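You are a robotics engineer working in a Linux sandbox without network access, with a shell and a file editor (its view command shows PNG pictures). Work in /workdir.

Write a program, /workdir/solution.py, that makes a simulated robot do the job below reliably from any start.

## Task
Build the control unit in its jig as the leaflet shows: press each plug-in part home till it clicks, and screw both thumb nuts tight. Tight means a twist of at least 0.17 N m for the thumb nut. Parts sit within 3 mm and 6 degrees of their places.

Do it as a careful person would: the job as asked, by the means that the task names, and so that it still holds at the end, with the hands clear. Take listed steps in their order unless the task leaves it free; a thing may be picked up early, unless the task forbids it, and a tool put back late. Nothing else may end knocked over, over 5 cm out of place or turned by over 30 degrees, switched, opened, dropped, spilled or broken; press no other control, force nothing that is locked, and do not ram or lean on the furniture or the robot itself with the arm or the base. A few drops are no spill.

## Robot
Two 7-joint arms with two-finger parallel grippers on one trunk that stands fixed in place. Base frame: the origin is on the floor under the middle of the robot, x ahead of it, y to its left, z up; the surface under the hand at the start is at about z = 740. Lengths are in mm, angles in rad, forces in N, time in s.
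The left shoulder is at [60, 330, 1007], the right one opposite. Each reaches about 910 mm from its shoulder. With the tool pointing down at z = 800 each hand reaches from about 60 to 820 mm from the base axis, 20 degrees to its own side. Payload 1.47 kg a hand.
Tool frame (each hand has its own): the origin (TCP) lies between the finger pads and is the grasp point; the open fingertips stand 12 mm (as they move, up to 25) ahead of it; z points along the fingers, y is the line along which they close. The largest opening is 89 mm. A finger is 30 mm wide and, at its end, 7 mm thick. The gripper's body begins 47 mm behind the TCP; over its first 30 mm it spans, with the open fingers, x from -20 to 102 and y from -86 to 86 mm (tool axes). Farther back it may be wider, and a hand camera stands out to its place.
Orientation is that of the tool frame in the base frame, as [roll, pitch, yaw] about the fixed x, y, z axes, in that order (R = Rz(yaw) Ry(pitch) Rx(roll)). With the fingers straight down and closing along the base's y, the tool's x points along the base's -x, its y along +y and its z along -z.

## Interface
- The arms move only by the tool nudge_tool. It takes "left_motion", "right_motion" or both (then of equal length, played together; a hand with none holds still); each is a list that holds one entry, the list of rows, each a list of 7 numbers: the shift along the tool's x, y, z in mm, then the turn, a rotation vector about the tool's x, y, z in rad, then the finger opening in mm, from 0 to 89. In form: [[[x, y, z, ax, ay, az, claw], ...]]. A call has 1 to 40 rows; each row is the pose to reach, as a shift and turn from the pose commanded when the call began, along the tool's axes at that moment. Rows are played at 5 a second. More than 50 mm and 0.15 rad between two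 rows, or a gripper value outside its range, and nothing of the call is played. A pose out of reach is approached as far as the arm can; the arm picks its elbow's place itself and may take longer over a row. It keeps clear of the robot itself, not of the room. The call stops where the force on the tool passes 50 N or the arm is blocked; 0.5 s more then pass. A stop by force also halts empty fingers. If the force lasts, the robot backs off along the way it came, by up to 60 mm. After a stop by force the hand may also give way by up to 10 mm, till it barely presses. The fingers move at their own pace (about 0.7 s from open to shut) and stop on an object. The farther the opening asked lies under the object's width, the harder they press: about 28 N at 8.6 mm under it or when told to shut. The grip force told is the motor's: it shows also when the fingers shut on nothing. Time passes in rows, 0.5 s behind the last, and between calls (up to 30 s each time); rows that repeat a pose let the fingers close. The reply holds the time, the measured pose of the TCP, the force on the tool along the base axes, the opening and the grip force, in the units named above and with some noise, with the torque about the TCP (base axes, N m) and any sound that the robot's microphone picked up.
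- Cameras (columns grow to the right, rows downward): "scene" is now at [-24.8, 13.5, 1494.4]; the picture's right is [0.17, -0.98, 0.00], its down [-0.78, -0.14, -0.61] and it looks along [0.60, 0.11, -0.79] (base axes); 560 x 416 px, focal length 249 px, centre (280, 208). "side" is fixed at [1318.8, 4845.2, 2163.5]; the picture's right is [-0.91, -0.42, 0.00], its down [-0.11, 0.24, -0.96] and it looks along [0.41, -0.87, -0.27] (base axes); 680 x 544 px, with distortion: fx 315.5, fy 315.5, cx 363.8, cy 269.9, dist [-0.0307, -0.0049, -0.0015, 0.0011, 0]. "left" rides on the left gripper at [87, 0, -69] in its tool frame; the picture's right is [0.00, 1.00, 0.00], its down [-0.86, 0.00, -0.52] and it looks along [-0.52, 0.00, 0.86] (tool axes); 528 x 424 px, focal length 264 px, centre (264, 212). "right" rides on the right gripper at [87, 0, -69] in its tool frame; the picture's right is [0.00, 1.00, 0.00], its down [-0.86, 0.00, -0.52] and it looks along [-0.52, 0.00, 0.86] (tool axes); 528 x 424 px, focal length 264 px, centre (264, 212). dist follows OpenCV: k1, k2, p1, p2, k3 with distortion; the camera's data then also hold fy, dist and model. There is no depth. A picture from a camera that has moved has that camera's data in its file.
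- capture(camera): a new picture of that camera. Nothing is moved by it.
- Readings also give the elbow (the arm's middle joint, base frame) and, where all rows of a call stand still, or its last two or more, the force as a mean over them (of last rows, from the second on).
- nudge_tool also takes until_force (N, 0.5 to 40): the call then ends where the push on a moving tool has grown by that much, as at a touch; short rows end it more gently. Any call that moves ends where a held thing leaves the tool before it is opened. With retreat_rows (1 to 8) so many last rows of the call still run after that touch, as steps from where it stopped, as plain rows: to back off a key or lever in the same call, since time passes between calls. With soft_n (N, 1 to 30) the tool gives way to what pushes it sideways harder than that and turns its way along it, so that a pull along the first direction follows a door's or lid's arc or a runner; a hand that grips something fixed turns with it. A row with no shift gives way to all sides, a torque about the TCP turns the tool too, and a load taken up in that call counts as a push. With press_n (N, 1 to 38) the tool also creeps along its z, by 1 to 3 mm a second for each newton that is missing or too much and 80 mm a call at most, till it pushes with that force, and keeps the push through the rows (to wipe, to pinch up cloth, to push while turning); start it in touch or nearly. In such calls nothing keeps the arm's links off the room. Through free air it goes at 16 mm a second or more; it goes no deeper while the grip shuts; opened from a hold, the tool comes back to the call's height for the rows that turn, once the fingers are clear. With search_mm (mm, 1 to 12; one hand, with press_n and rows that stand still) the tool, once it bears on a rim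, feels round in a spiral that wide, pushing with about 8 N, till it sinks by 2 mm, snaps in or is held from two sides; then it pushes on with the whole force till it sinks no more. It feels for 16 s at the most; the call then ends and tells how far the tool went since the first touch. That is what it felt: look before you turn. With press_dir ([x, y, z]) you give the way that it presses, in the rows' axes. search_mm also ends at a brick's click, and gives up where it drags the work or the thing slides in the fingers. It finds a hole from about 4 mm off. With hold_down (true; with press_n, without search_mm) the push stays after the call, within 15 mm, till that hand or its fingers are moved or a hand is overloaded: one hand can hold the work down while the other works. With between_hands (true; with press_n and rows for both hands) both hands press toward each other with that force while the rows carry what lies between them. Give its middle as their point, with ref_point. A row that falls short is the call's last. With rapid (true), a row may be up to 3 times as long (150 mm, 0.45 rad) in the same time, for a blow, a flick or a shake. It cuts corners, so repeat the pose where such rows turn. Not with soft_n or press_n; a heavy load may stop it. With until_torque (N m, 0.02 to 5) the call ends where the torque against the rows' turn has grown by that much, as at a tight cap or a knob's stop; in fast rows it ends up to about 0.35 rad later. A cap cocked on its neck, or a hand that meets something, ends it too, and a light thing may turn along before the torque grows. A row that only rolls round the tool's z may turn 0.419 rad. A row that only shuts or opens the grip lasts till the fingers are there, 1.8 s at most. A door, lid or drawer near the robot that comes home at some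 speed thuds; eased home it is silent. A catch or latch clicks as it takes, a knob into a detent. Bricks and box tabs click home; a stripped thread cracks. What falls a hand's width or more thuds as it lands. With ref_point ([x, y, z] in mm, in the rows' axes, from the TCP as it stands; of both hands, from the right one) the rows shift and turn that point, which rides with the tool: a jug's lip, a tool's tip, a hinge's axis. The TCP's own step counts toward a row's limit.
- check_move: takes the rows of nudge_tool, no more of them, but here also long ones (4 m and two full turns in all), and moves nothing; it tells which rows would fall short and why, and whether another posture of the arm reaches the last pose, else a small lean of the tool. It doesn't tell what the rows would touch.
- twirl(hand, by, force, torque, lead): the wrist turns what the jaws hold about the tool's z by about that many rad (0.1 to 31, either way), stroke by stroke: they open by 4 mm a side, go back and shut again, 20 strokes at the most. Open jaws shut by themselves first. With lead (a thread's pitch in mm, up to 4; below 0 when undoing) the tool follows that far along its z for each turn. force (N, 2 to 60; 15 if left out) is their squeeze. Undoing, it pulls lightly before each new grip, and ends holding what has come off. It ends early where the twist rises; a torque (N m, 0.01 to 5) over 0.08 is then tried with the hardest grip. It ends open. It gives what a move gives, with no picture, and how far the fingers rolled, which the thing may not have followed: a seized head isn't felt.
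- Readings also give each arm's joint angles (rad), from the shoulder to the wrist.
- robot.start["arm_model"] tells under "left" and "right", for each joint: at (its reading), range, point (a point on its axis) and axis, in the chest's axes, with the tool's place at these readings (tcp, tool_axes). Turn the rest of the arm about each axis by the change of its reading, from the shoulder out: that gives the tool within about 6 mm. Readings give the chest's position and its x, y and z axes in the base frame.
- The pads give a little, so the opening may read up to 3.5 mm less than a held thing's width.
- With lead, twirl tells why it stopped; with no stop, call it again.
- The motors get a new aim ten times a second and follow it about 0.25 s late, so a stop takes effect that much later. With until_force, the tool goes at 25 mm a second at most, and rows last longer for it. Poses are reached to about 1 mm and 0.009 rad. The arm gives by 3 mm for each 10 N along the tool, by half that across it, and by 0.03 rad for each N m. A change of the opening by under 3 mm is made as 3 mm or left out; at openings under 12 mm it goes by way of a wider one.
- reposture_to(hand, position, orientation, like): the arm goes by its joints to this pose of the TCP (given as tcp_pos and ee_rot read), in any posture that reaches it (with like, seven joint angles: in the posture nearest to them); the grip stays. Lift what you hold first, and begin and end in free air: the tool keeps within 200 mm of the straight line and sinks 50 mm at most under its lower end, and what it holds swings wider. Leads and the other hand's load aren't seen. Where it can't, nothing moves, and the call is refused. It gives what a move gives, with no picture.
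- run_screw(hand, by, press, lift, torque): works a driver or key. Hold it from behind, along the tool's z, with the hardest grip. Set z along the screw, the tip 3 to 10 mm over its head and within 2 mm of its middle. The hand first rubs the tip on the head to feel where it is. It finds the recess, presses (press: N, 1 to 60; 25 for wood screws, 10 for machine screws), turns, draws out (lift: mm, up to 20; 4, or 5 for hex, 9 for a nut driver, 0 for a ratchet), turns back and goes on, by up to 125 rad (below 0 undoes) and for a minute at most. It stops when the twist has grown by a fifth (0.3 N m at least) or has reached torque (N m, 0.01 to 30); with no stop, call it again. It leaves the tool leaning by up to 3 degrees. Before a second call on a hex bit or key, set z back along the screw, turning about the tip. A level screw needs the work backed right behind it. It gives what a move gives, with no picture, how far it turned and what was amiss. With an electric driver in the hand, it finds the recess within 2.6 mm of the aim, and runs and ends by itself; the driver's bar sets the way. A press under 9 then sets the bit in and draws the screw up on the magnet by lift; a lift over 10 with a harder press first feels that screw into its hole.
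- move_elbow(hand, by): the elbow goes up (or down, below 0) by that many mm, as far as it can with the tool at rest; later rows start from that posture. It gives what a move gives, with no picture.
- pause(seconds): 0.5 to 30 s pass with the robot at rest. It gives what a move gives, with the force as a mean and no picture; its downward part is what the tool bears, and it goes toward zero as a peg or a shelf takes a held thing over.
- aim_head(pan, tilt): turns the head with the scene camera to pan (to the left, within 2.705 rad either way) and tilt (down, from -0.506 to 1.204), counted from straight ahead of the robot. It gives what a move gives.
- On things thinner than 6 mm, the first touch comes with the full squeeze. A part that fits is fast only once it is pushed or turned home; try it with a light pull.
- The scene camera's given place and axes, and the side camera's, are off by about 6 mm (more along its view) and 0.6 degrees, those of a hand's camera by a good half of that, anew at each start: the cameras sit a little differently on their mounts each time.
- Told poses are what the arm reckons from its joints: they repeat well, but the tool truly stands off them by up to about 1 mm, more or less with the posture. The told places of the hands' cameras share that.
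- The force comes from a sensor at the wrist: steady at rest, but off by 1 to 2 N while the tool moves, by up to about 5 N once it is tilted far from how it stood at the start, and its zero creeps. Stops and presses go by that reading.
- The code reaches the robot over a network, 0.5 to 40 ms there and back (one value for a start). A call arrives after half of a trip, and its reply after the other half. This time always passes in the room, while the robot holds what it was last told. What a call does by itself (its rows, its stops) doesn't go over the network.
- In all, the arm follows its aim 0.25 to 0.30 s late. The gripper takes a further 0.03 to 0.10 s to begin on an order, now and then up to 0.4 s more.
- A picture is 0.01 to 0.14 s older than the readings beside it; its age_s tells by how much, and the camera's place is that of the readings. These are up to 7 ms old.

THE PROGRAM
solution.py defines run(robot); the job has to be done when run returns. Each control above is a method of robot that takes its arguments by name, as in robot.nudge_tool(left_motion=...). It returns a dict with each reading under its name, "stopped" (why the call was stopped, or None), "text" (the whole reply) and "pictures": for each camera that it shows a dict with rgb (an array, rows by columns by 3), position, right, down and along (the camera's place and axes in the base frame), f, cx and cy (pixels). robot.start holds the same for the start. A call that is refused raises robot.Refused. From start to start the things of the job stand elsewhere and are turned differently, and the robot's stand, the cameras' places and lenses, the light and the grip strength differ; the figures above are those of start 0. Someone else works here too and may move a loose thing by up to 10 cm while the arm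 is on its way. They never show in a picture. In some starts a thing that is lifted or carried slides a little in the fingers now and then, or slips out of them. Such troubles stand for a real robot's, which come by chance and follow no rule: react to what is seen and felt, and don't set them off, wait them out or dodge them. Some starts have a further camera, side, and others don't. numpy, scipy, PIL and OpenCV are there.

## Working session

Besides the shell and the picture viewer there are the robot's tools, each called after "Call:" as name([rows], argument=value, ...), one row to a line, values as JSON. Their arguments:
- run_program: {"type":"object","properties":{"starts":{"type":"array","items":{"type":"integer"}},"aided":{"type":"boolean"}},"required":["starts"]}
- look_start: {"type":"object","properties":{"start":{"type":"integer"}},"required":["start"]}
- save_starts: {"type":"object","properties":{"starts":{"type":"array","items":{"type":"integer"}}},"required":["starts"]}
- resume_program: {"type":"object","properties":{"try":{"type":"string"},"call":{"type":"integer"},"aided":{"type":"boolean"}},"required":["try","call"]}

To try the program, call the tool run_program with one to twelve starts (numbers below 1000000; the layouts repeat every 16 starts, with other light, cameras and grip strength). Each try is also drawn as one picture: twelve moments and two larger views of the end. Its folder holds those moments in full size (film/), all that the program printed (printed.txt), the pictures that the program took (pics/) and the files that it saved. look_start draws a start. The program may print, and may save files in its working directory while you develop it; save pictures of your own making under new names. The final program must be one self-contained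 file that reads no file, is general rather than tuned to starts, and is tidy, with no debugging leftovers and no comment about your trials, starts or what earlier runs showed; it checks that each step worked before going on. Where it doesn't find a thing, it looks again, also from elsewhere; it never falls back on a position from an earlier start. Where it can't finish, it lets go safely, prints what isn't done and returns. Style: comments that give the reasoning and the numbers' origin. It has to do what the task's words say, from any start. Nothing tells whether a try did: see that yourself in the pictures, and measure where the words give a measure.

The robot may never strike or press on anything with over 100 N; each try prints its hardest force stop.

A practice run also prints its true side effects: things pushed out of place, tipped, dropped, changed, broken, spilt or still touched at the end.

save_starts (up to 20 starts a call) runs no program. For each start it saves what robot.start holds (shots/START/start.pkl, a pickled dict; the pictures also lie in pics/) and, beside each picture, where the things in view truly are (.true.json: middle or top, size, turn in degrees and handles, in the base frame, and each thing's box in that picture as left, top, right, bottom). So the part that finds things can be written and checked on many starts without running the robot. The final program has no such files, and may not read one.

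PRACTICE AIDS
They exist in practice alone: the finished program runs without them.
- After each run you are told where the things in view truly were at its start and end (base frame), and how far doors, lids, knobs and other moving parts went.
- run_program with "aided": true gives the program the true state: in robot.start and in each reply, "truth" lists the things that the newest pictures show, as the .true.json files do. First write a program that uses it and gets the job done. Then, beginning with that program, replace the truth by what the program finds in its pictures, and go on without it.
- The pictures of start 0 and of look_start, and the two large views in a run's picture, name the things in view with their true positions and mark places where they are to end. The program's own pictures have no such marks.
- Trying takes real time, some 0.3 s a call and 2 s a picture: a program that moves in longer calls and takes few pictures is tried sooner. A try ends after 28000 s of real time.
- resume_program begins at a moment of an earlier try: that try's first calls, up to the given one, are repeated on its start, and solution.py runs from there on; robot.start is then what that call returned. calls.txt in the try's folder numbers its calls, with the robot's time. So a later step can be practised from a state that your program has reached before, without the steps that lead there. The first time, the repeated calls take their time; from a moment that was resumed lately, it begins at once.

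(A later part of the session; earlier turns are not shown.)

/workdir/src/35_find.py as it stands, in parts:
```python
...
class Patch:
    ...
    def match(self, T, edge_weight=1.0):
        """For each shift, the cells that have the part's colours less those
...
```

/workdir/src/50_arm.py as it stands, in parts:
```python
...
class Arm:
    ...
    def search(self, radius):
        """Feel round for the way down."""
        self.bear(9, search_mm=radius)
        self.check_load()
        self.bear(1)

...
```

```bash
cd /workdir; cat src/00_head.py src/60_grasp.py src/20_models.py
```

```text
"""Build the control unit in its jig."""
import copy
import functools
import itertools

import cv2
import numpy as np
from scipy.spatial import ConvexHull
from scipy.spatial.transform import Rotation



# ---------------------------------------------------------------------------
# Choosing a grasp. A part is fitted from a TOP grasp. One that lies is taken by a
# SIDE grasp, which leaves its top free for the other hand. Where neither can be
# had, ANY grasp serves to move it to a better place.
# ---------------------------------------------------------------------------
TOP, SIDE, ANY = "top", "side", "any"
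PITCHES = np.radians([0, 15, -15, 30, -30, 45, -45])
FINGER_EDGE = 15.7                                # half a finger's width


@functools.lru_cache(256)
def sweep(width, opening):
    """The room that the fingers pass through as they shut."""
    end, inner, solids = max(tip(width), tip(opening)), width / 2 + 1, []
    for wide, thick, short in ((31.4, 7.6, 0), (15, 14.6, 9)):
        outer = opening / 2 + thick
        solids += [(None, box(0, side * (inner + outer) / 2, wide, outer - inner, -20, end - short))
                   for side in SIDES]
    return Shape(solids)


def hand_fits(room, tool, width, opening, margin=0.4):
    """Whether the hand has room to open and shut there."""
    return (room.clearance(sweep(width, opening), tool, margin) >= margin
            and room.clearance(hand_hull(round(opening), False), tool, 3) >= 3)


class Grasp:
    """The tool's pose on a part at pose T, the part's width there and the opening to come with."""

    def __init__(self, kind, T, use, tool, width, play, cost):
        self.kind, self.T, self.tool, self.grip = kind, T, tool, inv(tool) @ T
        self.width, self.opening, self.cost = width, min(width + 2 * play, 89), cost
        self.use = use


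def twins(kind, T):
    """The poses in which a part looks as it does at T and offers other grasps."""
    found = [T] + [T @ about(kind.shape.middle, turn(np.pi * X))] * kind.two_way
    if not kind.round:
        return found
    if abs(T[2, 2]) < 0.7:
        return [pose(twin[:3, 3], frame(Z, twin[:3, 2])) for twin in found]
    return [twin @ spin(step * np.pi / 12 * Z) for twin in found for step in range(6)]


@functools.lru_cache(None)
def holds(kind, square, use):
    """The ways to lay the fingers on a part, with the tool's axes along SQUARE[square]
    of the part's. Each is a cost, a pitch and the pose of the fingertips' middle, as
    seen from the middle of the part's body."""
    x_up, y_up, z_up = SQUARE[square][2].round()
    half = abs(SQUARE[square].T @ kind.body) / 2
    # Shift and depth place the tips' middle or, in a pitched grasp, their lower corner.
    pitches, shifts = PITCHES, np.arange(-18, 19, 3)
    depths = half[2] - np.array([0.45, 1.2, 2.2, 3.5, 5, 6.5, 8.5, 11, 14, 18, 22])
    if use == TOP and z_up < 0:
        depths = kind.bite * np.array([1, 0.85, 0.7, 0.55]) - half[2]
        if not kind.large:
            pitches, shifts = [0], [0] if kind is NUT else [0, 4, -4, 8, -8]
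    elif use == SIDE and x_up < 0:
        pitches, shifts = [0], [FINGER_EDGE + kind.bite + 1 - half[0]]
    elif use != ANY:
        return []
    # The pads meet a face of the body, or only a line: a cylinder's flank, a blade's end.
    face, margin, risk = half * [1, 0, 1], 0.0, 0.0
    if kind.round and not y_up:
        face, margin = half * abs(np.array([x_up, 0, z_up])), 1.5
    elif kind.round:
        face = 0.75 * face
    elif y_up and kind is not COPPER:
        face, margin, risk = half * X, 0.4, 4.0   # so squeezed, a part tends to spring out
    face = np.array(list(itertools.product(np.linspace(-0.9, 0.9, 9), [0], np.linspace(-0.9, 0.9, 9)))) * face
    found = []
    for pitch, shift, depth in itertools.product(pitches, shifts, depths[depths < 9]):
        tips = pose([shift, 0, depth], turn(pitch * Y)) @ pose(np.sign(pitch) * FINGER_EDGE * X)
        x, _, z = at(inv(tips), face).T           # the pads end 1 mm short of the finger's edges
        covered = (abs(x) < FINGER_EDGE - 1 - margin) & (z < -1 - margin)
        overlap = -z[covered].min(initial=0)
        if covered.mean() >= 0.09 and overlap > 1.6:
            cost = 2 * abs(pitch) - np.log(covered.mean()) + abs(face[covered, 0].mean()) / 6
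            found.append((cost + abs(shift) / 20 + max(risk, 3 * (3 - overlap)), pitch, tips))
    return found


def plan_grasp(arm, kind, T, use, room, accept=lambda grasp: True):
    """The best grasp that the arm reaches and has room for, or None. Steep, square, deep
    and centred grasps with much play beside the part come first. A skewed grasp
    leaves it to the shutting fingers to turn the part."""
    outward, choices, settings = towards(heading(T[:3, 3] - arm.chain.shoulder)), [], []
    skews = (0, 0.3, -0.3, 0.6, -0.6) if use == ANY and not kind.large else (0,)
    for twin, square, skew in itertools.product(twins(kind, T), range(len(SQUARE)), skews):
        R = SQUARE[square] @ turn(skew * Z)
        anchor = twin @ pose(kind.top - Z * kind.body[2] / 2, R)
        if anchor[2, 2] > -0.65 or skew and kind.round and abs(R[2, 2]) > 0.5:
            continue
        width = abs(R[:, 1]) @ kind.body
        if use == ANY and not kind.large:
            across = at(inv(anchor) @ twin, kind.shape.points)[:, 1]
            width, anchor = np.ptp(across).round(1), anchor @ pose(Y * (across.min() + across.max()) / 2)
        cost = 8 * (1 + anchor[2, 2]) + 7 * abs(skew) - 0.2 * anchor[:3, 0] @ outward
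        choices += [(cost + extra + 8 / play, len(settings), pitch, tips, play)
                    for extra, pitch, tips in holds(kind, square, use) for play in (7, 4.5, 2.5, 1.5)]
        settings.append((twin, anchor, width))
    close, ruled_out = room.around(at(T, kind.top), 55 + kind.body.max()), set()
    for cost, setting, pitch, tips, play in sorted(choices, key=lambda choice: choice[0]):
        if (setting, pitch) in ruled_out:
            continue
        twin, anchor, width = settings[setting]
        tool = anchor @ tips @ pose(-tip(width) * Z)
        if close.clearance(sweep(width, width + 2 * play), tool, 0.4) >= 0.4:
            grasp = Grasp(kind, twin, use, tool, width, play, cost)
            if (hand_fits(room, tool, width, grasp.opening) and arm.reaches(tool)
                    and arm.reaches(tool @ pose(-65 * Z)) and accept(grasp)):
                return grasp
            ruled_out.add((setting, pitch))
    return None

# ---------------------------------------------------------------------------
# The gripper, in its tool frame.
# ---------------------------------------------------------------------------
CAMERA = pose([87, 0, -69], Rotation.from_euler("xyz", [-0.5435, 0, np.pi / 2]).as_matrix())


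def tip(gap):
    """How far the fingertips stand ahead of the TCP; they swing on 55 mm links."""
    return np.sqrt(55 ** 2 - (gap / 2 - 9) ** 2) - 29.8


def finger_plate(y0, y1, width, back, front, corner):
    rim = [(side * (width / 2 - corner * (1 - np.cos(a))), front - corner * (1 - np.sin(a)))
           for side in (-1, 1) for a in (0, np.pi / 4, np.pi / 2)]
    rim += [(-width / 2, back), (width / 2, back)]
    return np.array([(x, y, z) for x, z in rim for y in (y0, y1)])


@functools.lru_cache(64)
def fingers(gap):
    """Pad, plate and rib of both fingers, as measured in close pictures. They
    touch things 1.6 mm sooner than they seem to."""
    end, y = tip(gap) - 1.6, gap / 2 - 0.1
    layers = ((0, 1.9, 29.3, 1.0, 3), (1.9, 6.9, 31.4, 0, 3), (6.9, 13.9, 15, 8.1, 4.6))
    return Shape([("black", finger_plate(side * (y + inner), side * (y + outer), width,
                                         end - 44, end - short, corner))
                  for side in (-1, 1) for inner, outer, width, short, corner in layers])


@functools.lru_cache(64)
def knuckles(gap):
    """Blocks around all that lies between the fingers and the gripper's body."""
    return Shape([(None, box(0, 0, 36, 172, -80, -42))]
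                 + [(None, np.vstack([box(0, side * (gap / 2 + 15), 33, 30, -47, tip(gap) - 37),
                                      box(0, side * 47, 36, 78, -80, -37)])) for side in (-1, 1)])


@functools.lru_cache(256)
def hand_hull(gap, with_fingers=True):
    """The room that the hand takes."""
    end = tip(gap)
    layers = [(33, 20, 38)] + [(31.4, 7, 0), (15, 14, 9)] * with_fingers
    solids = [box(0, side * (gap + thick) / 2, width, thick, -47, end - short)
              for side in (-1, 1) for width, thick, short in layers]
    solids += [np.vstack([box(0, 0, 16, gap + 40, -47, end - 36),
                          box(0, 0, 36, 125 + gap / 2, -80, -45)]),
               np.vstack([box(0, 0, 40, 110, -50, -47), box(0, 0, 80, 130, -150, -85)]),
               box(61, 0, 82, 46, -100, -47),     # the camera and its bracket
               rod(0, 0, 100, -300, -150, sides=8)]
    return Shape([(None, corners) for corners in solids])


# ---------------------------------------------------------------------------
# The things of the job. All sizes were measured in calibrated pictures from
# several sides. The unit's frame has x to the right as seen from its labelled
# front, y to its back and z up.
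# ---------------------------------------------------------------------------
SIDES = (-1, 1)
STUDS = [(-84, 5), (84, 5)]
RELAY_SOCKETS = [(-69, 48), (-23, 48), (23, 48), (69, 48)]
FUSE_SOCKETS = [(-79, -43), (-52, -43), (-25, -43), (2, -43)]
LINK_SOCKETS = [(40, -43), (76, -43)]
CAPACITOR_SOCKETS = [(-56, 2), (-28, 2)]
MODULE_SOCKET = (46, 2)
TRANSFORMER = (2, 2)
CASE_FLOOR, POST_TOP, CASE_RIM, STUD_TOP = 12, 20, 26, 75

JIG = Shape(
    [("grey", box(0, 0, 252, 195.5, 0, 8)), ("grey", box(0, 0, 206, 150, 8, CASE_FLOOR)),
     ("label", box(0, -91, 68.5, 11.2, 7.5, 8.1))]
    + [("grey", box(s * 103.3, 0, 3, 154, 8, CASE_RIM)) for s in SIDES]
    + [("grey", box(0, s * 75.5, 209.6, 3, 8, CASE_RIM)) for s in SIDES]
    + [("post", rod(s * x, y, 14, CASE_FLOOR, POST_TOP)) for s in SIDES
       for x, y in ((88, 50), (88, -50), (30, 50), (30, -50), STUDS[1])]
    + [("steel", rod(x, y, 4.8, POST_TOP, STUD_TOP, 1, 8)) for x, y in STUDS]
    + [("black", box(s * 50, -82.5, 33.5, 11, 11.5, 25.3, 1)) for s in SIDES]
    + [("stop", box(s * 109.3, t * 70.5, 6.6, 30, 8, 16)) for s in SIDES for t in SIDES]
    + [("stop", box(s * 97.6, t * 82.2, 30, 6.6, 8, 16)) for s in SIDES for t in SIDES]
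    + [("nest", box(s * 21.8, t * 12.8, 2, 10, CASE_FLOOR, 15)) for s in SIDES for t in SIDES]
    + [("nest", box(s * 17.8, t * 16.8, 10, 2, CASE_FLOOR, 15)) for s in SIDES for t in SIDES])

TRAY = Shape(
    [("grey", box(0, 0, 260, 240, 0, 6)), ("label", box(0, -111.5, 68.5, 11.2, 5.5, 6.1))]
    + [("holder", box(x, 29, 30, 30, 6, 17.3)) for x in (-90, -30, 30, 90)]
    + [("holder", box(x, -30.5, 15.5, 33.3, 6, 16.3)) for x in (-100, -50)]
    + [("holder", box(x, -85, 7.4, 22.2, 6, 13.7)) for x in (-105, -65, -25, 15)]
    + [("holder", box(80, -85, 43.7, 9, 6, 13.7))]
    + [("holder", rod(x, 89, 4, 6, 20, sides=8)) for x in (-105, -65)])

# An A3 sheet that leans back; its frame lies in the middle of its lower edge.
SHEET = pose([0, 0, 4], turn(X * np.radians(60.5)))
LEAFLET = Shape([("grey", at(SHEET, box(0, 149.5, 420, 299, -2, 0)))])

BOARD = Shape(
    [("board", box(0, 0, 196, 138, 0, 2.2)),
     ("dark", box(*TRANSFORMER, 22.5, 22, 2.2, 21.5)),
     ("yellow", box(*TRANSFORMER, 24.2, 12.1, 3, 24.4)),
     ("dark", box(*MODULE_SOCKET, 44, 10, 2.2, 10))]
    + [("white", box(x, y, 30, 30, 2.2, 13)) for x, y in RELAY_SOCKETS]
    + [("white", rod(x, y, 24, 2.2, 10)) for x, y in CAPACITOR_SOCKETS]
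    + [("dark", box(x, y, 7.5, 23, 2.2, 10)) for x, y in FUSE_SOCKETS]
    + [("dark", box(x, y, 16, 34, 2.2, 12)) for x, y in LINK_SOCKETS]
    + [("gold", rod(x, y, 9, 1.5, 2.25)) for x, y in STUDS])

COVER = Shape(
    [("black", box(0, 0, 209.6, 153.4, 0, 41.2)), ("black", box(0, 5, 80, 15, 41.2, 57.5)),
     ("white", box(0, -44, 90.3, 30.2, 40.5, 41.3)), ("yellow", box(0, -68, 180, 6.6, 40.5, 41.3))]
    + [("hole", rod(x, y, 6.7, 40.5, 41.25)) for x, y in STUDS])

# How a small part can rest. Its frame lies in the middle of its top, z up.
UPRIGHT, X_UP, Y_UP, OVERTURNED = (turn(axis * np.pi / 2) for axis in (0 * X, -Y, X, 2 * X))
AXES = (X, Y, Z, -X, -Y, -Z)
SQUARE = [frame(x, z) for x in AXES for z in AXES if x @ z == 0]     # all 24 turns of a cube


class Kind:
    """A sort of part. body is the box (x, y, height) that fingers may take it by,
    top the middle of that box's top, and bite how far down they take it to fit it.
    rests holds its usual ways to lie, rare the others."""

    def __init__(self, name, count, shape, body, bite, rests=(), rare=(), round_=False,
                 two_way=False, top=(0, 0, 0)):
        self.name, self.count, self.shape, self.bite = name, count, shape, bite
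        self.body, self.top = np.array(body, float), np.array(top, float)
        self.rests, self.rare, self.round, self.two_way = list(rests), list(rare), round_, two_way
        self.colour, self.height = shape.colours[0], top[2] - shape.low[2]
        self.large = shape.radius > 100

    def width(self, grip):
        """How wide it is between the fingers, at this pose in the tool frame."""
        if self.large:
            return abs(grip[1, :3]).round() @ self.body
        return np.ptp(self.shape.points @ grip[1, :3]).round(1)


def fuse(colour):
    solids = [(colour, box(0, 0, 4.9, 18.9, -2, 0, 0.4)),
              (colour, box(0, 0, 4.5, 18.6, -12.4, -1, 0.4))]
    solids += [("tin", box(0, s * 4.65, 0.8, 5.2, -19, -12.4, 0.3)) for s in SIDES]
    return Kind(colour + " fuse", 1, Shape(solids), (4.8, 18.8, 12.4), 6.2,
                [X_UP], [UPRIGHT, Y_UP, OVERTURNED])


def relay(colour, count):
    solids = [(colour, box(0, 0, 27.8, 27.8, -25, 0, 1.6))]
    solids += [("yellow", box(s * 8.1, 0, 1.3, 18.4, -34.7, -25, 0.3)) for s in SIDES]
    return Kind(colour + " relay", count, Shape(solids), (28, 28, 25), 10,
                [X_UP, Y_UP], [UPRIGHT, OVERTURNED])


FUSES = [fuse(colour) for colour in ("yellow", "red", "green", "blue")]
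FUSE_BODY = Shape([(None, box(0, 0, 6, 20, -13.2, 0))])
FUSE_LEGS = Shape([("tin", corners) for corners in FUSES[0].shape.corners[2:]])
RELAYS = BLACK_RELAY, ORANGE_RELAY = relay("black", 3), relay("orange", 1)
RELAY_BODY = Shape([("black", BLACK_RELAY.shape.corners[0])])
COPPER = Kind("copper block", 1, Shape([("orange", box(0, 0, 40, 30, -8, 0, 0.6))]),
              (40, 30, 8), 4.4, [UPRIGHT], [X_UP, Y_UP], two_way=True)
MODULE = Kind("logic module", 1,
              Shape([("purple", box(0, 0, 39.6, 9, -27, 0, 1.5)),
                     ("yellow", box(0, 0, 34, 1.6, -33.8, -27, 0.5)),
                     ("label", box(0, 0, 29.3, 9.1, -19.3, -4.7))]),
              (40, 9, 27), 13, [Y_UP], [UPRIGHT, X_UP, OVERTURNED])
CAPACITOR = Kind("capacitor", 2,
                 Shape([("blue", rod(0, 0, 17.6, -32, 0, 1)), ("tin", rod(0, 0, 14, -1, 0.1))]),
                 (18, 18, 32), 15, [X_UP, UPRIGHT], [OVERTURNED], round_=True)
LINK = Kind("bus link", 2,
            Shape([("orange", box(0, 0, 8.4, 30.5, -12.1, -2.2, 0.5)),
                   ("white", box(0, 0, 12.1, 21, -13, 0, 1.5))]
                  + [("orange", box(0, s * 13.1, 6.5, 1.2, -21.9, -12.1, 0.3)) for s in SIDES]),
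            (12, 30.5, 12.5), 6.2, [X_UP], [UPRIGHT, OVERTURNED, Y_UP])
SPACER = Kind("spacer", 2,
              Shape([("white", rod(0, 0, 14, -42, 0)), ("hole", rod(0, 0, 5.6, -42.05, 0.05))]),
              (14, 14, 42), 18, [UPRIGHT, X_UP], round_=True, two_way=True)
NUT = Kind("thumb nut", 2,
           Shape([("yellow", rod(0, 0, 24.9, -9.8, 0)), ("yellow", rod(0, 0, 14.5, -14, -9.8)),
                  ("hole", rod(0, 0, 4.8, -14.05, 0.05))]),
           (24.9, 24.9, 9.8), 9.5, [UPRIGHT], [X_UP, OVERTURNED], round_=True)
PLUGS = [MODULE, CAPACITOR, *RELAYS, *FUSES, LINK]
KINDS = [MODULE, BLACK_RELAY, ORANGE_RELAY, COPPER, CAPACITOR, NUT, LINK, *FUSES, SPACER]

# The board is taken by its transformer, the cover by its handle.
POWER_BOARD = Kind("power board", 1, BOARD, (24, 24, 22), 18, top=(*TRANSFORMER, 24.4))
UNIT_COVER = Kind("cover", 1, COVER, (80, 15, 16), 13.5, top=(0, 5, 57.5))
```

```bash
cd /workdir; sed -n 255,305p src/70_job.py; cat src/50_arm.py
```

```text
        truly = oriented(kind, seen.T, views)
        if truly is not seen.T:
            if giver:
                giver.grip = giver.grip @ inv(seen.T) @ truly
            else:
                self.bench.forget(min(self.bench.known(kind), key=lambda part: apart(part.T, grasp.T)[0]))
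                self.corrected = Part(kind, grasp.tool @ truly)
                self.bench.remember(self.corrected)
            raise Trouble(f"the {kind.name} is another way round than it seemed")
        T = grasp.tool @ seen.T
        tool = T @ inv(grasp.grip)
        if norm(moved[:2]) > 1.5:
            arm.line(tool @ pose((inv(tool) @ arm.goal)[2, 3] * Z))
        # Heights are seen to 2 mm only, so beside a thin part the fingers feel for the floor.
        extra = 3 if grasp.use != TOP and kind.body.min() < 13 else 0
        short = arm.feel(tool @ pose(extra * Z), 4 if extra else 6, 4 + extra)
        note("felt", short, extra, at(arm.tool, sweep(grasp.width, grasp.opening).points)[:, 2].min() - 740)
        if short > 1.5 + extra:
            self.tried.append(grasp.tool)         # it would end the same way again
            raise Trouble(f"the fingers met something on their way to the {kind.name}")
        growth = tip(grasp.width) - tip(grasp.opening)
        if short and growth > 1:                  # they reach farther as they shut
            arm.back_off(growth)
        if not arm.take(kind, T):
            self.bench.empty_places.append(at(T, kind.shape.middle))
            raise Trouble(f"the {arm.name} hand didn't get the {kind.name}")
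        note("grip", at(arm.grip, kind.top) - at(grasp.grip, kind.top), arm.gap)
        return grasp.tool[:3, :3] @ moved

    def pick(self, arm, part, grasp):
        """Take a part and lift it. One that sits in its place already, maybe in its contacts
        or on its thread, gets a few tries at being driven home from there."""
        self.tried.append(grasp.tool)
        self.close_in(arm, grasp)
        self.bench.forget(part)
        if grasp.use == TOP and self.in_place(arm.tool @ arm.grip) and self.troubles(part.middle) < 2:
            return
        # The copper block weighs 0.9 N, the other small parts next to nothing. More than that and
        # the sensor's error means that something else comes along. A nut on its thread would
        # lift the loose case over the jig's stops, so that is checked at 7 mm already.
        start, most = arm.goal, np.inf if part.kind.large else 3.5 if part.kind is COPPER else 2.1
        for rise in (7, 20) if part.kind is NUT else (20,):
            stuck = arm.feel(pose(rise * Z) @ start, 15, 0)
            arm.check_load()
            note("lifted", rise, arm.reading("contact_force") - arm.idle)
            if stuck or norm(arm.reading("contact_force") - arm.idle) > most:
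                arm.feel(start, 6, 0)
                arm.release(grasp.opening)
                self.bench.remember(part)
                raise Trouble(f"the {part.kind.name} doesn't come free")



# ---------------------------------------------------------------------------
# Moving an arm.
# ---------------------------------------------------------------------------
HAND_SHADE = 0.25                                 # the share of the light that gets under a hand
EASY_REACH = 520                                  # from the shoulder, with the elbow near square


class Trouble(Exception):
    """A step did not work out. It may be worth another try."""


class Failure(Exception):
    """The job can't go on."""


def way(A, B, speed):
    """Rows for the straight way from A to B, at 5 rows a second."""
    distance, angle = apart(A, B)
    count = int(max(5 * distance / speed, angle / 0.14)) + 1
    return [between(A, B, (row + 1) / count) for row in range(count)]


class Chain:
    """An arm's joints, from the model that the robot gives of it."""

    def __init__(self, model, chest):
        self.zero = np.array(model["at"])
        self.points = at(chest, model["point"])
        self.axes = unit(np.array(model["axis"]) @ chest[:3, :3].T)
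        x, _, z = np.array(model["tool_axes"])
        self.tool = chest @ pose(model["tcp"], frame(x, z))
        self.shoulder = self.points[0]
        # Leave room for small moves, and keep the elbow bent: it is straight at 0.4.
        self.low, self.high = np.transpose(model["range"]) + [[0.12], [-0.12]]
        self.low[3] = 0.76

    def forward(self, joints):
        T, axes, points = np.eye(4), [], []
        for axis, point, angle in zip(self.axes, self.points, joints - self.zero):
            axes.append(T[:3, :3] @ axis)
            points.append(at(T, point))
            T = T @ about(point, turn(axis * angle))
        return T @ self.tool, np.array(axes), np.array(points)

    def refine(self, T, joints):
        """Damped Newton steps from these joints to the pose; None if it isn't reached.
        The upper arm rolls only where nothing else helps, so the elbow stays up."""
        ease = np.array([1, 1, 0.15, 1, 1, 1, 1.0])
        for _ in range(40):
            now, axes, points = self.forward(joints)
            error = np.r_[(T[:3, 3] - now[:3, 3]) / 300, rotvec(T @ inv(now))]
            if abs(error).max() < 3e-4:
                return joints
            slopes = np.c_[np.cross(axes, now[:3, 3] - points) / 300, axes].T
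            free = ease
            for _ in range(2):
                eased = slopes * free
                step = free * (eased.T @ np.linalg.solve(eased @ eased.T + 1e-4 * np.eye(6), error))
                free = ease * np.where(step > 0, joints < self.high, joints > self.low)
            joints = np.clip(joints + step / max(1, 2 * abs(step).max()), self.low, self.high)
        return None

    def solve(self, T):
        """Joints for this pose with the arm in an upright plane, or None."""
        if norm(at(T, [0, 0, -247]) - self.shoulder) > 720:      # wrist beyond the links' lengths
            return None
        joints = np.array([heading(T[:3, 3] - self.shoulder) * self.axes[0, 2], 0.2, 0, 1.8, 0, 1.2, 0])
        now, axes, _ = self.forward(joints)
        roll = rotvec(align(T[:3, 2], now[:3, 2]) @ T[:3, :3] @ now[:3, :3].T) @ axes[6]
        for last in [roll] + [roll - np.sign(roll) * 2 * np.pi] * int(abs(roll) > 2):
            found = self.refine(T, np.clip([*joints[:6], last], self.low, self.high))
            if found is not None and abs(found[2]) < 0.9:
                return found
        return None


class Arm:
    """One arm with its gripper and camera. All poses are in the base frame."""

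    def __init__(self, robot, name, readings, bench):
        self.robot, self.name, self.readings, self.bench = robot, name, readings, bench
        chest = pose(readings["chest position"], np.transpose(readings["chest axes"]))
        self.chain = Chain(readings["arm_model"][name], chest)
        self.side = np.sign(self.chain.shoulder[1])
        self.other, self.parked, self.clicked, self.knocks = None, False, False, 0
        self.idle = np.zeros(3)                   # the force read in free air, near the present pose
        self.mount, self.gain = CAMERA, np.full(3, 1 / 160)
        # The tool's pose as told with a picture is the steadier one; fix leads to it.
        self.fix = np.zeros(3)
        self.aim, self.claw = self.told, 89.0     # what was last commanded
        self.load, self.grip = None, None         # the kind held, and its pose in the tool frame

    def reading(self, what):
        return np.array(self.readings[f"{self.name}_{what}"], float)

    @property
    def told(self):
        R = Rotation.from_euler("xyz", self.reading("ee_rot")).as_matrix()
        return pose(self.reading("tcp_pos"), R)

    @property
    def tool(self):
        return pose(self.fix) @ self.told

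    @property
    def goal(self):
        return pose(self.fix) @ self.aim

    @property
    def gap(self):
        return max(0.0, float(self.reading("finger_gap")))

    def reaches(self, T):
        return self.chain.solve(T) is not None

    def call(self, control, **arguments):
        try:
            reply = getattr(self.robot, control)(**arguments)
        except self.robot.Refused as refusal:
            raise Trouble(f"{control} was refused: {refusal}") from None
        self.readings.update(reply)
        self.clicked |= any(sound in str(reply.get("heard")) for sound in ("snap", "click"))
        self.knocks += any(words in str(reply.get("stopped")) for words in ("its limit", "blocked"))
        return reply

    def bodies(self):
        return [(fingers(self.gap), self.tool), (knuckles(self.gap), self.tool)]

    def look(self, shade=1.0):
        picture = self.call("capture", camera=self.name)["pictures"][self.name]
        camera = pose(picture["position"], frame(picture["right"], picture["along"]))
        self.fix = (camera @ inv(CAMERA) - self.told)[:3, 3]
        return View(picture, self.tool @ self.mount, self.bodies(), self.gain, shade)

    def calibrate(self, views):
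        """Find how the camera sits on its mount from where it sees its own fingers,
        and its colour cast from the mat. Returns the views, corrected."""
        self.gain = balance(views)
        own = [View(view.picture, self.mount, [(knuckles(self.gap), np.eye(4))], self.gain)
               for view in views]
        # The fingers say little about the camera's pitch; square_up finds that.
        fit = Fit(fingers(self.gap), np.eye(4), own, (9, 9, 9, 0.005, 1e-5, 0.005),
                  (14, 10, 6, 4, 2, 1.5))
        change = inv(self.mount) @ inv(fit.T) @ self.mount
        self.mount = self.mount @ change
        return [view.remounted(change, self.gain) for view in views]

    def square_up(self, shape, T, views):
        """Find how the camera is turned, from a fixed thing seen with the wrist turned
        three ways. It is turned about the fingertips, which so stay where they were seen."""
        yaw, extra = heading(T[:3, 3] - self.chain.shoulder), []
        for swing in (-1.6, 0, 1.6):
            self.go(pose(T[:3, 3] + 125 * Z, down(yaw + swing)))
            extra.append(self.look())
        hinge, change, moved = at(inv(self.mount), 10 * Z), np.eye(4), np.zeros(9)
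        for reach in (7, 5, 3, 2, 1.5):
            rows = []
            for view in (view.remounted(change, self.gain) for view in extra):
                slopes, *rest = edge_rows(shape, T, view, T[:3, 3], reach, 4, True)
                turning = slopes[:, 3:] + np.cross(T[:3, 3] - at(view.T, hinge), slopes[:, :3])
                rows.append((np.c_[slopes, -turning @ view.T[:3, :3]], *rest))
            step = robust_step(rows, reach, (5, 5, 5, 0.001, 0.001, 0.05, 0.01, 0.01, 2e-4), moved)[0]
            moved += step
            T = pose(step[:3]) @ about(T[:3, 3], turn(step[3:6])) @ T
            change = change @ about(hinge, turn(step[6:]))
        self.mount, T[2, 3] = self.mount @ change, self.bench.table
        return T, [view.remounted(change, self.gain) for view in views + extra]

    def play(self, poses, claw=None, **options):
        """Send the tool through these poses, one row each."""
        self.claw = self.claw if claw is None else float(np.clip(claw, 0, 89))
        steps = [inv(self.goal) @ T for T in poses]
        rows = [np.r_[step[:3, 3], rotvec(step), self.claw].tolist() for step in steps]
        reply = self.call("nudge_tool", **{f"{self.name}_motion": [rows]}, **options)
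        self.aim, self.parked = self.aim @ steps[-1], False
        if reply["stopped"] or np.greater(apart(self.aim, self.told), (1.5, 0.015)).any():
            self.aim = self.told                  # the next rows count from where it got to
        return reply

    def line(self, *targets, speed=150, claw=None):
        """Straight moves through free air."""
        poses = [T for leg in zip((self.goal, *targets), targets) for T in way(*leg, speed)]
        for first in range(0, len(poses), 40):
            self.check(self.play(poses[first:first + 40], claw))

    def feel(self, T, force=6, creep=4):
        """A straight move that ends at a touch. Its last creep mm go at 5 mm/s, so
        that the arm's lag adds only some 4 N. Returns how far it fell short."""
        distance = apart(self.goal, T)[0]
        left = np.arange(min(creep, int(distance)), -1, -1.0)
        count = min(int((distance - left[0]) / 5) + 1, 40 - len(left))
        left = np.r_[np.linspace(distance, left[0], count + 1)[1:-1], left]
        poses = [between(T, self.goal, share) for share in left / max(distance, 1e-6)]
        stopped = self.play(poses, until_force=force)["stopped"]
        return apart(self.tool, T)[0] if stopped else 0.0

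    def back_off(self, distance, speed=60):
        self.line(self.goal @ pose([0, 0, -distance]), speed=speed)

    def take(self, kind, T):
        """Shut the fingers on a part at pose T; returns whether they hold it, squared up or
        as it lay. They press hardest from 8.6 mm under its width on, and the pads give by
        up to 3.5 mm."""
        opening, grips = self.claw, (squared(kind, inv(self.tool) @ T), inv(self.tool) @ T)
        self.play([self.goal], kind.width(grips[0]) - 10)
        for grip in grips:
            if -3.6 < self.gap - kind.width(grip) < 1.5:
                self.load, self.grip = kind, grip
                return True
        self.release(opening)
        return False

    def empty(self):
        """Whether the fingers have shut as far as they were told to. If they stand short of
        that without pressing, that says nothing yet: they are told once more."""
        if self.gap >= self.claw + 2 and self.reading("grasp_force") < 10:
            self.play([self.goal] * 3)
        return self.gap < self.claw + 2

    def check_load(self):
        if self.empty():
            raise Trouble(f"the {self.load.name} slipped out of the {self.name} hand")

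    def regard(self, views):
        """See how the load lies in the fingers now; the last view counts double, as it may
        have slid just before. One camera can't tell a slide along its line of sight, so a
        slide is taken to go mostly along the fingers, as weight and pushes do. A nut or
        a large part also pivots between the pads."""
        kind, found = self.load, []
        views = [view.moved(self.mount @ inv(view.T)) for view in views + views[-1:]]
        slack, reaches, pitches = (0.3, 0.03, 1, 0.001, 0.03, 0.001), (4, 2, 1.5), [0]
        if kind is NUT:
            pitches = [0, 0.3, -0.3]
        if kind.large:
            slack, reaches, pitches = (2, 0.3, 2, 0.02, 0.05, 0.02), (9, 6, 4, 2, 1.5), [0, 0.12, -0.12]
            views = views[-1:]
        for slide, pitch in itertools.product((0, 3, -3, 6, -6, 9), pitches):
            grip = pose(slide * Z) @ about(tip(self.gap) * Z, turn(pitch * Y)) @ self.grip
            found.append(Sighting(kind, grip, views, slack, reaches, creases=True))
            found[-1].rating -= 0.003 * abs(slide)
        held = best_of(found)
        note("held", kind.name, np.array([f.rating for f in found]).reshape(6, -1).max(1) * 10, at(held.T, kind.top) - at(self.grip, kind.top), rotvec(held.T @ inv(self.grip)))
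        self.grip = held.T

    def bear(self, force, shift=0 * Z, **options):
        """Push straight down, shifting the aim at the pace at which the force changes."""
        poses = [pose(shift * (1 - 0.5 ** row)) @ self.goal for row in range(1, 9)]
        reply = self.play(poses, press_n=force, press_dir=(-self.goal[2, :3]).tolist(), **options)
        self.aim = self.told
        note("bear", force, options, self.reading("contact_force"), self.tool[:3, 3], self.clicked)
        return reply

    def press(self):
        """Push down harder and harder till it clicks, then ease off.
        Under the push the arm yields outward by 0.26 mm/N (measured), which would jam a
        plug, so the aim moves in by as much, and gives way to what side force is left."""
        inward = towards(heading(self.chain.shoulder - self.tool[:3, 3]))
        idle, start, shifts = self.reading("contact_force"), self.tool[2, 3], []
        for last, force in itertools.pairwise((0, 10, 18, 24, 29, 34, 38, 38)):
            sideways = (self.reading("contact_force") - idle) * [1, 1, 0]
            shifts.append(0.26 * (force - last) * inward + 0.3 * sideways)
            if self.bear(force, shifts[-1])["stopped"]:
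                return                            # the stop has taken the push off
            if self.clicked or self.reading("contact_force")[2] < force - 4 or self.tool[2, 3] < start - 10:
                break                             # home, or sliding in the fingers
        self.bear(1, -sum(shifts))

    def search(self, radius):
        """Feel round for the way down."""
        self.bear(9, search_mm=radius)
        self.check_load()
        self.bear(1)

    def release(self, opening):
        self.play([self.goal], opening)
        self.load = None

    def check(self, reply):
        if reply["stopped"]:
            raise Trouble(f"the {self.name} arm stopped: {reply['stopped']}")

    def clear(self, poses, margin):
        """Whether the hand and its load keep this far from everything at all poses."""
        room = self.bench.room()
        bodies = [(hand_hull(round(self.gap)), np.eye(4))]
        bodies.append((self.load.shape, self.grip) if self.load else (hand_hull(89), np.eye(4)))
        return all(room.clearance(shape, T @ place, margin) >= margin
                   for T in poses for shape, place in bodies)

    def raised(self, T, height):
        """The pose above T, drawn in toward the shoulder as far as the reach asks."""
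        inward = towards(heading(self.chain.shoulder - T[:3, 3]))
        rise = max(0.0, self.bench.table + height - T[2, 3])
        for pull in range(0, 200, 15):
            above = pose(rise * Z + pull * inward) @ T
            if self.reaches(above):
                return above
        return pose(rise * Z) @ T

    def swing(self, T, joints, splits=2):
        """Go by the joints; where the robot finds no way, in two halves."""
        told = pose(-self.fix) @ T
        try:
            reply = self.call("reposture_to", hand=self.name, position=told[:3, 3].tolist(),
                              orientation=Rotation.from_matrix(told[:3, :3]).as_euler("xyz").tolist(),
                              like=joints.tolist())
        except Trouble:
            if not splits:
                raise
            halfway = (self.reading("joint angles") + joints) / 2
            self.swing(pose(20 * Z) @ self.chain.forward(halfway)[0], halfway, splits - 1)
            self.swing(T, joints, splits - 1)
        else:
            self.aim, self.parked = self.told if reply["stopped"] else told, False
            self.check(reply)

    def routes(self, T, joints, heights):
        """For each height: the poses there above the tool and above T, and the joints for them."""
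        now = self.reading("joint angles")
        for height in heights:
            start, end = self.raised(self.goal, height), self.raised(T, height)
            first, last = self.chain.refine(start, now), self.chain.refine(end, joints)
            if last is not None:
                yield start, end, now if first is None else first, last

    def carry(self, T, joints):
        """Take the load to above T, straight, slowly and no higher than need be, so that it
        won't bounce far if it falls. The tool turns as it would on the joints' own way.
        Returns whether there was such a way."""
        # From 80 mm on the fingertips pass over any loose part, even one that wasn't seen.
        for start, end, first, last in self.routes(T, joints, range(80, 180, 15)):
            count = int(max(apart(start, end)[0] / 24, abs(last - first).max() / 0.1)) + 2
            steps = np.linspace(first, last, count)[1:-1]
            path = [pose(point, self.chain.forward(step)[0])
                    for point, step in zip(np.linspace(start[:3, 3], end[:3, 3], count)[1:-1], steps)]
            reached = (self.chain.refine(*pair) is not None for pair in zip(path, steps))
            if self.clear(path, 12) and all(reached):
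                self.line(start, start, *path, end)
                note("carried", end[2, 3] - 740, count, apart(self.tool, end)[0], self.reading("joint angles") - last)
                return apart(self.tool, end)[0] < 5
        return False

    def vault(self, T, joints):
        """Swing to above T: over the studs or, if need be, over the leaflet."""
        for start, end, first, last in self.routes(T, joints, (170, 240, 330)):
            if self.clear([self.chain.forward(step)[0] for step in np.linspace(first, last, 16)[1:-1]], 12):
                if apart(self.goal, start)[0] > 3:
                    self.line(start)
                return self.swing(end, last)
        raise Trouble(f"the {self.name} arm has no free way to {T[:3, 3].round()}")

    def go(self, T, claw=None, alone=True):
        """To any pose in free air: straight if it is near, else up, over and down.
        Nothing on the bench overhangs, so the ways up and down are free."""
        joints = self.chain.solve(T)
        if joints is None:
            raise Trouble(f"{T[:3, 3].round()} is out of the {self.name} arm's reach")
        if alone:
            self.other.park()
        far = abs(joints - self.reading("joint angles")).max() > 0.9
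        if far or not self.clear(way(self.goal, T, 75)[:-1], 6):
            if not (self.load and self.carry(T, joints)):
                self.vault(T, joints)
        self.line(T, T, claw=claw)                # the second row lets the arm come to rest
        if np.greater(apart(self.tool, T), (1.5, 0.015)).any():
            self.line(T)

    def approach(self, T, claw=None, alone=True):
        """Come to T from the side, with one picture there and one at T. The arm's posture
        is nearly the same in both, so they tell well where things are from the tool."""
        aboves, sides = [T @ pose(-35 * Z)], [-50 * X, 55 * Y, -55 * Y]
        if self.load:                             # it stays low, and makes no detour
            aboves = [pose(rise * Z) @ T for rise in (10, 22, 35)]
            sides.sort(key=lambda side: norm(at(T, side) - self.tool[:3, 3]))
        for side, above in itertools.product(sides + [0 * X], aboves):
            aside = above @ pose(side)
            if self.reaches(aside) and self.clear(way(above, aside, 60), 12 if self.load else 8):
                break
        self.go(aside, claw, alone)
        first = self.look(HAND_SHADE)
        self.line(above, T, T, speed=100)
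        self.idle = self.reading("contact_force")
        return [first, self.look(HAND_SHADE)]

    def park(self):
        """Out to its own side, high and near the trunk."""
        if not self.parked:
            self.go(pose([300, self.side * 480, 1000], down(0)), alone=False)
            self.parked = True

    def viewpoint(self, xy, height):
        """A free pose with the camera over xy, looking nearly straight down."""
        yaw = heading(xy[:2] - self.chain.shoulder[:2])
        for pull, rise in sorted(itertools.product(range(175, -151, -25), (0, 25, 50, 100)), key=norm):
            R = down(yaw, 0.35 + pull / 400)
            eye = [*xy[:2], self.bench.table + height + rise] - pull * towards(yaw)
            T = pose(eye - R @ CAMERA[:3, 3], R)
            if self.reaches(T) and self.clear([T], 15):
                return T
        raise Trouble(f"the {self.name} camera can't get over {np.round(xy[:2])}")

    def look_down(self, xy, height):
        self.go(self.viewpoint(np.asarray(xy, float), height), None if self.load else 80)
        return self.look()
```

```bash
cd /workdir; cat dev/sq | head -20; dev/tq 024 2>/dev/null | cut -c1-170 | head -70
```

```text
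#!/bin/bash
# compact story of a run: dev/sq RUN_startS [from-call [to-call]]
awk -v a=${2:-0} -v b=${3:-99999} '/^\[/{n=substr($1,2)+0} n>=a&&n<=b' /workdir/runs/$1/log.txt | grep -E "DROP|GAVE|take|felt|^[a-z]|set down|pressed|after|twirled|nut height" | sed -E 's/ moved.*//; s/; the commanded.*//; s/ \(the readings.*//; s/^\[([0-9]+)\] take .* (l|r)(eft|ight) cost ([0-9.]+) rating (.*)/\1\2 c\4 r\5/; s/^\[[0-9]+\] felt ([0-9.]+) . (.*)/f\1@\2/; s/^\[[0-9]+\] set down.*/SET/; s/^\[[0-9]+\] (pressed|after|twirled|nut height)/\1/; s/^[a-z ]+: (the )?/!/; s/^\[([0-9]+)\] DROP (.*) \[.*/#\1 DROP \2:/; s/ on their way.*//; s/the twist at.*/TQ/; s/ None//g; s/ +/ /g' | tr '\n' ' ' | tr '#' '\n'; echo

== 024_start210 
[77] copper block: the copper block slipped out of the left hand 
[722] bus link: the bus link slipped out of the right hand 
[749] bus link: the left hand didn't get the bus link 
[1028] bus link: no bus link was found +
== 024_start211 
[580] red fuse: the red fuse slipped out of the right hand 
[595] red fuse: right held thing 
[743] blue fuse: the blue fuse slipped out of the left hand 
== 024_start212 
== 024_start213 
== 024_start214 
== 024_start215 
[795] bus link: the bus link slipped out of the left hand 
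[827] bus link: it isn't home 
== 024_start226 
[285] black relay: right held thing +
[547] yellow fuse: the fingers met something on their way to the yellow fuse 
[714] blue fuse: the left hand didn't get the blue fuse 
[807] bus link: left held thing 
[1009] cover: left held thing 
[1121] thumb nut: the thumb nut slipped out of the left hand 
== 024_start227 
[247] capacitor: left held thing 
[616] red fuse: right held thing 
[701] green fuse: left held thing +
[827] green fuse: it isn't home 
[843] green fuse: the left hand didn't get the green fuse 
== 024_start228 
[942] thumb nut: left held thing 
[1026] thumb nut: the thumb nut doesn't come to lie well 
== 024_start229 
[173] capacitor: the capacitor is no longer where it was 
[842] bus link: the left hand didn't get the bus link 
[947] spacer: left held thing 
```

```bash
cd /workdir; dev/sq 024_start215 770 880 | cut -c1-220 | head -60
```

```text
784l c1.76 r0.6 f0.0@23.67 !bus link slipped out of the left hand 808l c3.15 r0.5 f0.0@32.85 pressed -7.95 False !it isn't home 
```

```bash
cd /workdir; awk '/^\[/{n=substr($1,2)+0} n>=775&&n<=870' runs/024_start215/log.txt | cut -c1-230 | head -50; W=170 dev/rp 024_start215 804 830 | head -40
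```

```text
[776] settle 0.35 [ 550.4 -151.1  739.6] [-0.  0.]
[784] take bus link left cost 1.76 rating 0.6 moved [-1.2  0.7 -1.6] [ 0.     0.    -0.021]
[785] felt 0.0 0 23.67
[786] grip [0.4 0.  0. ] 30.8
[787] lifted 20 [ 0.1  0.3 -0.5]
[788] carried 110.0 14 0.9 [-0.057  0.002  0.059 -0.002 -0.015  0.001  0.012]
[792] held bus link [7.9 7.2 7.9 3.7 4.  2.7] [ 0.6  0.  -0.6] [ 0.    -0.012  0.   ]
[792] refit 0.34 [ 0.9  0.7 -0.2] [-0.     0.    -0.004]
[792] base
[794] lowered [-0.7 -0.2  9. ]
[795] bear 9 {'search_mm': 2} [-0.4  1.6  1.1] [520.   74.5 811.2] False
bus link: the bus link slipped out of the left hand
[808] take bus link left cost 3.15 rating 0.5 moved [-1.7 -0.7  1.1] [ 0.    -0.     0.008]
[810] felt 0.0 0 32.85
[811] grip [0.3 0.  0.1] 30.8
[812] lifted 20 [-0.2 -0.1 -0.1]
[813] carried 107.58 10 0.58 [ 0.094  0.001 -0.098  0.003  0.037 -0.004 -0.026]
[817] held bus link [5.4 5.6 5.1 1.6 4.5 0.9] [-0.3 -0.   0.7] [-0.     0.003 -0.   ]
[817] refit 0.31 [ 0.3 -0.3 -0.1] [-0. -0. -0.]
[817] base
[819] lowered [ 0.2 -0.3  8.4]
[820] bear 9 {'search_mm': 2} [0.  0.7 0.1] [516.2  70.3 807.8] False
[821] bear 1 {} [0.3 0.9 0. ] [516.4  70.1 807.6] False
[821] searched [-1.1 -2.6  2.4]
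[822] bear 10 {} [-1.1 -1.7  9.9] [516.2  68.5 805.2] False
[823] bear 18 {} [-0.3  0.5 16.8] [516.2  68.3 804.8] False
[824] bear 24 {} [-2.1  1.3 24. ] [516.4  68.3 803.8] False
[825] bear 29 {} [-0.4 -0.1 28. ] [516.3  68.3 801.5] False
[826] bear 34 {} [-2.8  2.7 34.5] [514.9  69.  797. ] False
[827] bear 1 {} [-1.7 -0.6  2.3] [515.8  69.2 797.2] False
[827] pressed -7.95 False
bus link: it isn't home
804 t=1251.9 reposture_to left 0 p=[515.5,154.0,908.9] F=[0.0,1.4,-0.8] gap=80.6 g=0.1
805 t=1253.5 left 5 p=[515.9,153.8,816.7] F=[0.1,1.1,-0.7] gap=44.5 g=0.0
807 t=1255.2 left 6 p=[515.5,92.2,814.9] F=[0.1,1.2,-0.9] gap=44.5 g=0.0
809 t=1256.0 left 1 p=[516.6,93.4,814.1] F=[-0.2,1.3,-0.5] gap=44.5 g=0.1
810 t=1258.0 left 7 {uf: 6} p=[517.1,86.3,802.2] F=[-0.3,1.2,-0.5] gap=44.5 g=0.0
811 t=1258.9 left 1 p=[517.0,86.4,802.3] F=[-0.6,1.5,-0.1] gap=30.8 g=27.2
812 t=1260.4 left 5 {uf: 15} p=[516.8,86.2,821.9] F=[-0.1,1.1,-1.0] gap=30.8 g=27.4
813 t=1263.2 left 11 p=[517.2,123.3,847.0] F=[-0.1,0.7,-0.4] gap=30.8 g=26.9
814 t=1264.1 left 2 p=[517.3,123.2,847.9] F=[-0.3,0.9,-0.4] gap=30.8 g=27.0
816 t=1265.9 left 6 p=[517.4,73.5,825.1] F=[0.0,1.0,-0.7] gap=30.8 g=27.0
818 t=1266.9 left 1 p=[518.1,72.0,817.5] F=[0.0,1.1,-0.7] gap=30.8 g=26.7
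819 t=1269.0 left 8 {uf: 5} p=[518.2,72.2,812.9] F=[0.2,0.3,-0.2] gap=30.8 g=26.6 {row 8: TOUCH}
820 t=1281.0 left 8 {'press_n': 9,'search_mm': 2} p=[516.7,69.9,807.1] F=[0.0,0.7,0.1] gap=30.8 g=27.1 {row 8: it sank and bears again,or is held from two sides; the comm
821 t=1283.1 left 8 {'press_n': 1} p=[516.9,69.7,806.9] F=[0.3,0.9,0.0] gap=30.8 g=27.8
822 t=1285.2 left 8 {'press_n': 10} p=[516.7,68.1,804.5] F=[-1.1,-1.7,9.9] gap=30.8 g=27.1
823 t=1287.3 left 8 {'press_n': 18} p=[516.7,67.9,804.1] F=[-0.3,0.5,16.8] gap=30.8 g=26.9
824 t=1289.5 left 8 {'press_n': 24} p=[516.9,67.9,803.1] F=[-2.1,1.3,24.0] gap=30.8 g=27.2
825 t=1291.6 left 8 {'press_n': 29} p=[516.8,67.9,800.8] F=[-0.4,-0.1,28.0] gap=31.2 g=27.8
826 t=1293.7 left 8 {'press_n': 34} p=[515.4,68.6,796.3] F=[-2.8,2.7,34.5] gap=30.8 g=27.4
827 t=1295.8 left 8 {'press_n': 1} p=[516.3,68.8,796.5] F=[-1.7,-0.6,2.3] gap=30.8 g=26.9
828 t=1296.8 left 1 p=[517.3,70.1,795.4] F=[0.1,1.8,0.5] gap=36.1 g=0.0
829 t=1297.9 left 3 p=[516.5,70.3,821.0] F=[0.0,1.0,-0.3] gap=36.1 g=0.1
830 t=1298.6 left 1 p=[517.4,72.9,824.6] F=[-0.1,1.3,-0.3] gap=0.0 g=22.8
```

```bash
cd /workdir; dev/tt 024_start215 790 870 link | cut -c1-200 | head -40; ls runs/024_start215/v | awk -F_ '$1+0>=795 && $1+0<=845' | head -20
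```

```text
790 ('bus link', [517, 109, 774], -90.0, 0) ('bus link', [463, 73, 803], 91.0, 0)
792 ('bus link', [517, 109, 774], -90.0, 0) ('bus link', [518, 73, 794], 91.0, 0)
800 ('bus link', [517, 109, 774], -90.0, 0) ('bus link', [517, 72, 775], 90.0, 0)
815 ('bus link', [517, 109, 774], -90.0, 0) ('bus link', [518, 127, 817], 90.0, 33)
817 ('bus link', [517, 109, 774], -90.0, 0) ('bus link', [518, 77, 794], 90.0, 33)
838 ('bus link', [517, 111, 774], -90.0, 0) ('bus link', [447, 112, 815], -37.0, 108)
840 ('bus link', [517, 111, 774], -90.0, 0) ('bus link', [582, 153, 815], -25.0, 106)
842 ('bus link', [517, 111, 774], -90.0, 0) ('bus link', [495, 242, 875], -19.0, 107)
844 ('bus link', [517, 111, 774], -90.0, 0) ('bus link', [597, 175, 875], -22.0, 107)
848 ('bus link', [517, 111, 774], -90.0, 0) ('bus link', [374, 613, 915], 34.0, 109)
850 ('bus link', [517, 111, 774], -90.0, 0) ('bus link', [544, 622, 915], 25.0, 109)
852 ('bus link', [517, 111, 774], -90.0, 0) ('bus link', [712, 627, 915], 19.0, 109)
854 ('bus link', [517, 111, 774], -90.0, 0) ('bus link', [725, 409, 915], 1.0, 109)
856 ('bus link', [517, 111, 774], -90.0, 0) ('bus link', [560, 409, 915], 2.0, 110)
858 ('bus link', [517, 111, 774], -90.0, 0) ('bus link', [394, 408, 914], 3.0, 110)
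860 ('bus link', [517, 111, 774], -90.0, 0) ('bus link', [425, 200, 915], -28.0, 110)
862 ('bus link', [517, 111, 774], -90.0, 0) ('bus link', [582, 199, 914], -21.0, 110)
864 ('bus link', [517, 111, 774], -90.0, 0) ('bus link', [743, 197, 914], -16.0, 110)
869 ('bus link', [517, 111, 774], -90.0, 0) ('bus link', [318, 530, 972], -2.0, 116)
0808_take0.png
0808_take1.pkl
0808_take1.png
0817_base0.pkl
0817_base0.png
```

```bash
cd /workdir; cat > dev/endwise.py <<'E'
import glob,re,sys
for f in sorted(glob.glob('runs/02[0-4]_start*/log.txt')+glob.glob('runs/018_start*/log.txt')):
    L=open(f).read().split('\n')
    for i,l in enumerate(L):
        m=re.match(r'\[(\d+)\] take (.*) left cost ([\d.]+)',l)
        if m and any(k in m[2] for k in('link','fuse','module')) and float(m[3])>0:
            out=[];gap=None
            for n in L[i+1:i+40]:
                if ' take ' in n: break
                g=re.match(r'\[\d+\] grip .*\] ([\d.]+)',n)
                if g: gap=float(g[1])
                if re.search('lowered|searched|pressed|set down',n): out.append(re.sub(r'^\[\d+\] ','',n)[:34])
                if re.match('[a-z]',n): out.append('!'+n[-30:])
            if not any('set down' in o for o in out):
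                print(f[5:-8],m[1],m[2][-6:],m[3],gap,re.sub(' +',' ',' | '.join(out))[:130])
E
python dev/endwise.py | sort -k3,3 -k5,5n | head -80
```

```text
022_start102 641 d fuse 1.54 None !fuse is no longer where it was
018_start58 1037 e fuse 1.35 None !fuse is no longer where it was
024_start211 752 e fuse 1.76 4.8 lowered [0.1 1. 5.4] | pressed -0.28 True
024_start226 713 e fuse 2.47 None ! hand didn't get the blue fuse
018_start60 725 e fuse 6.88 None ! hand didn't get the blue fuse | ! hand can get at the blue fuse
018_start60 891 e fuse 8.43 None ! on their way to the blue fuse | !real 2232.530789375305
018_start60 856 e fuse 9.66 None ! hand didn't get the blue fuse
018_start60 745 e fuse 10.95 None ! on their way to the blue fuse | ! hand can get at the blue fuse
018_start60 759 e fuse 13.09 None ! on their way to the blue fuse
018_start61 150 module 4.36 None ! their way to the logic module
018_start61 168 module 4.03 None ! their way to the logic module
024_start227 858 n fuse 2.7 5.1 lowered [0.3 0.3 7.1] | searched [-0. -0.7 5.6] | pressed 0.96 True
024_start227 841 n fuse 2.84 None !hand didn't get the green fuse
020_start84 830 s link 1.07 30.8 !k slipped out of the left hand
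020_start87 784 s link 1.76 30.8 lowered [-0.3 0. 1.5] | pressed -7.46 False
024_start215 784 s link 1.76 30.8 lowered [-0.7 -0.2 9. ] | !k slipped out of the left hand
022_start94 875 s link 2.37 12.5 lowered [ 0.6 -0.3 3.7] | pressed -5.24 False | !bus link: it isn't home
020_start84 744 s link 2.98 30.8 lowered [0.7 0. 2.3] | pressed -8.52 False | !bus link: it isn't home
022_start94 919 s link 3.14 None !link is no longer where it was
024_start215 808 s link 3.15 30.8 lowered [ 0.2 -0.3 8.4] | searched [-1.1 -2.6 2.4] | pressed -7.95 False | !bus link: it isn't home
```

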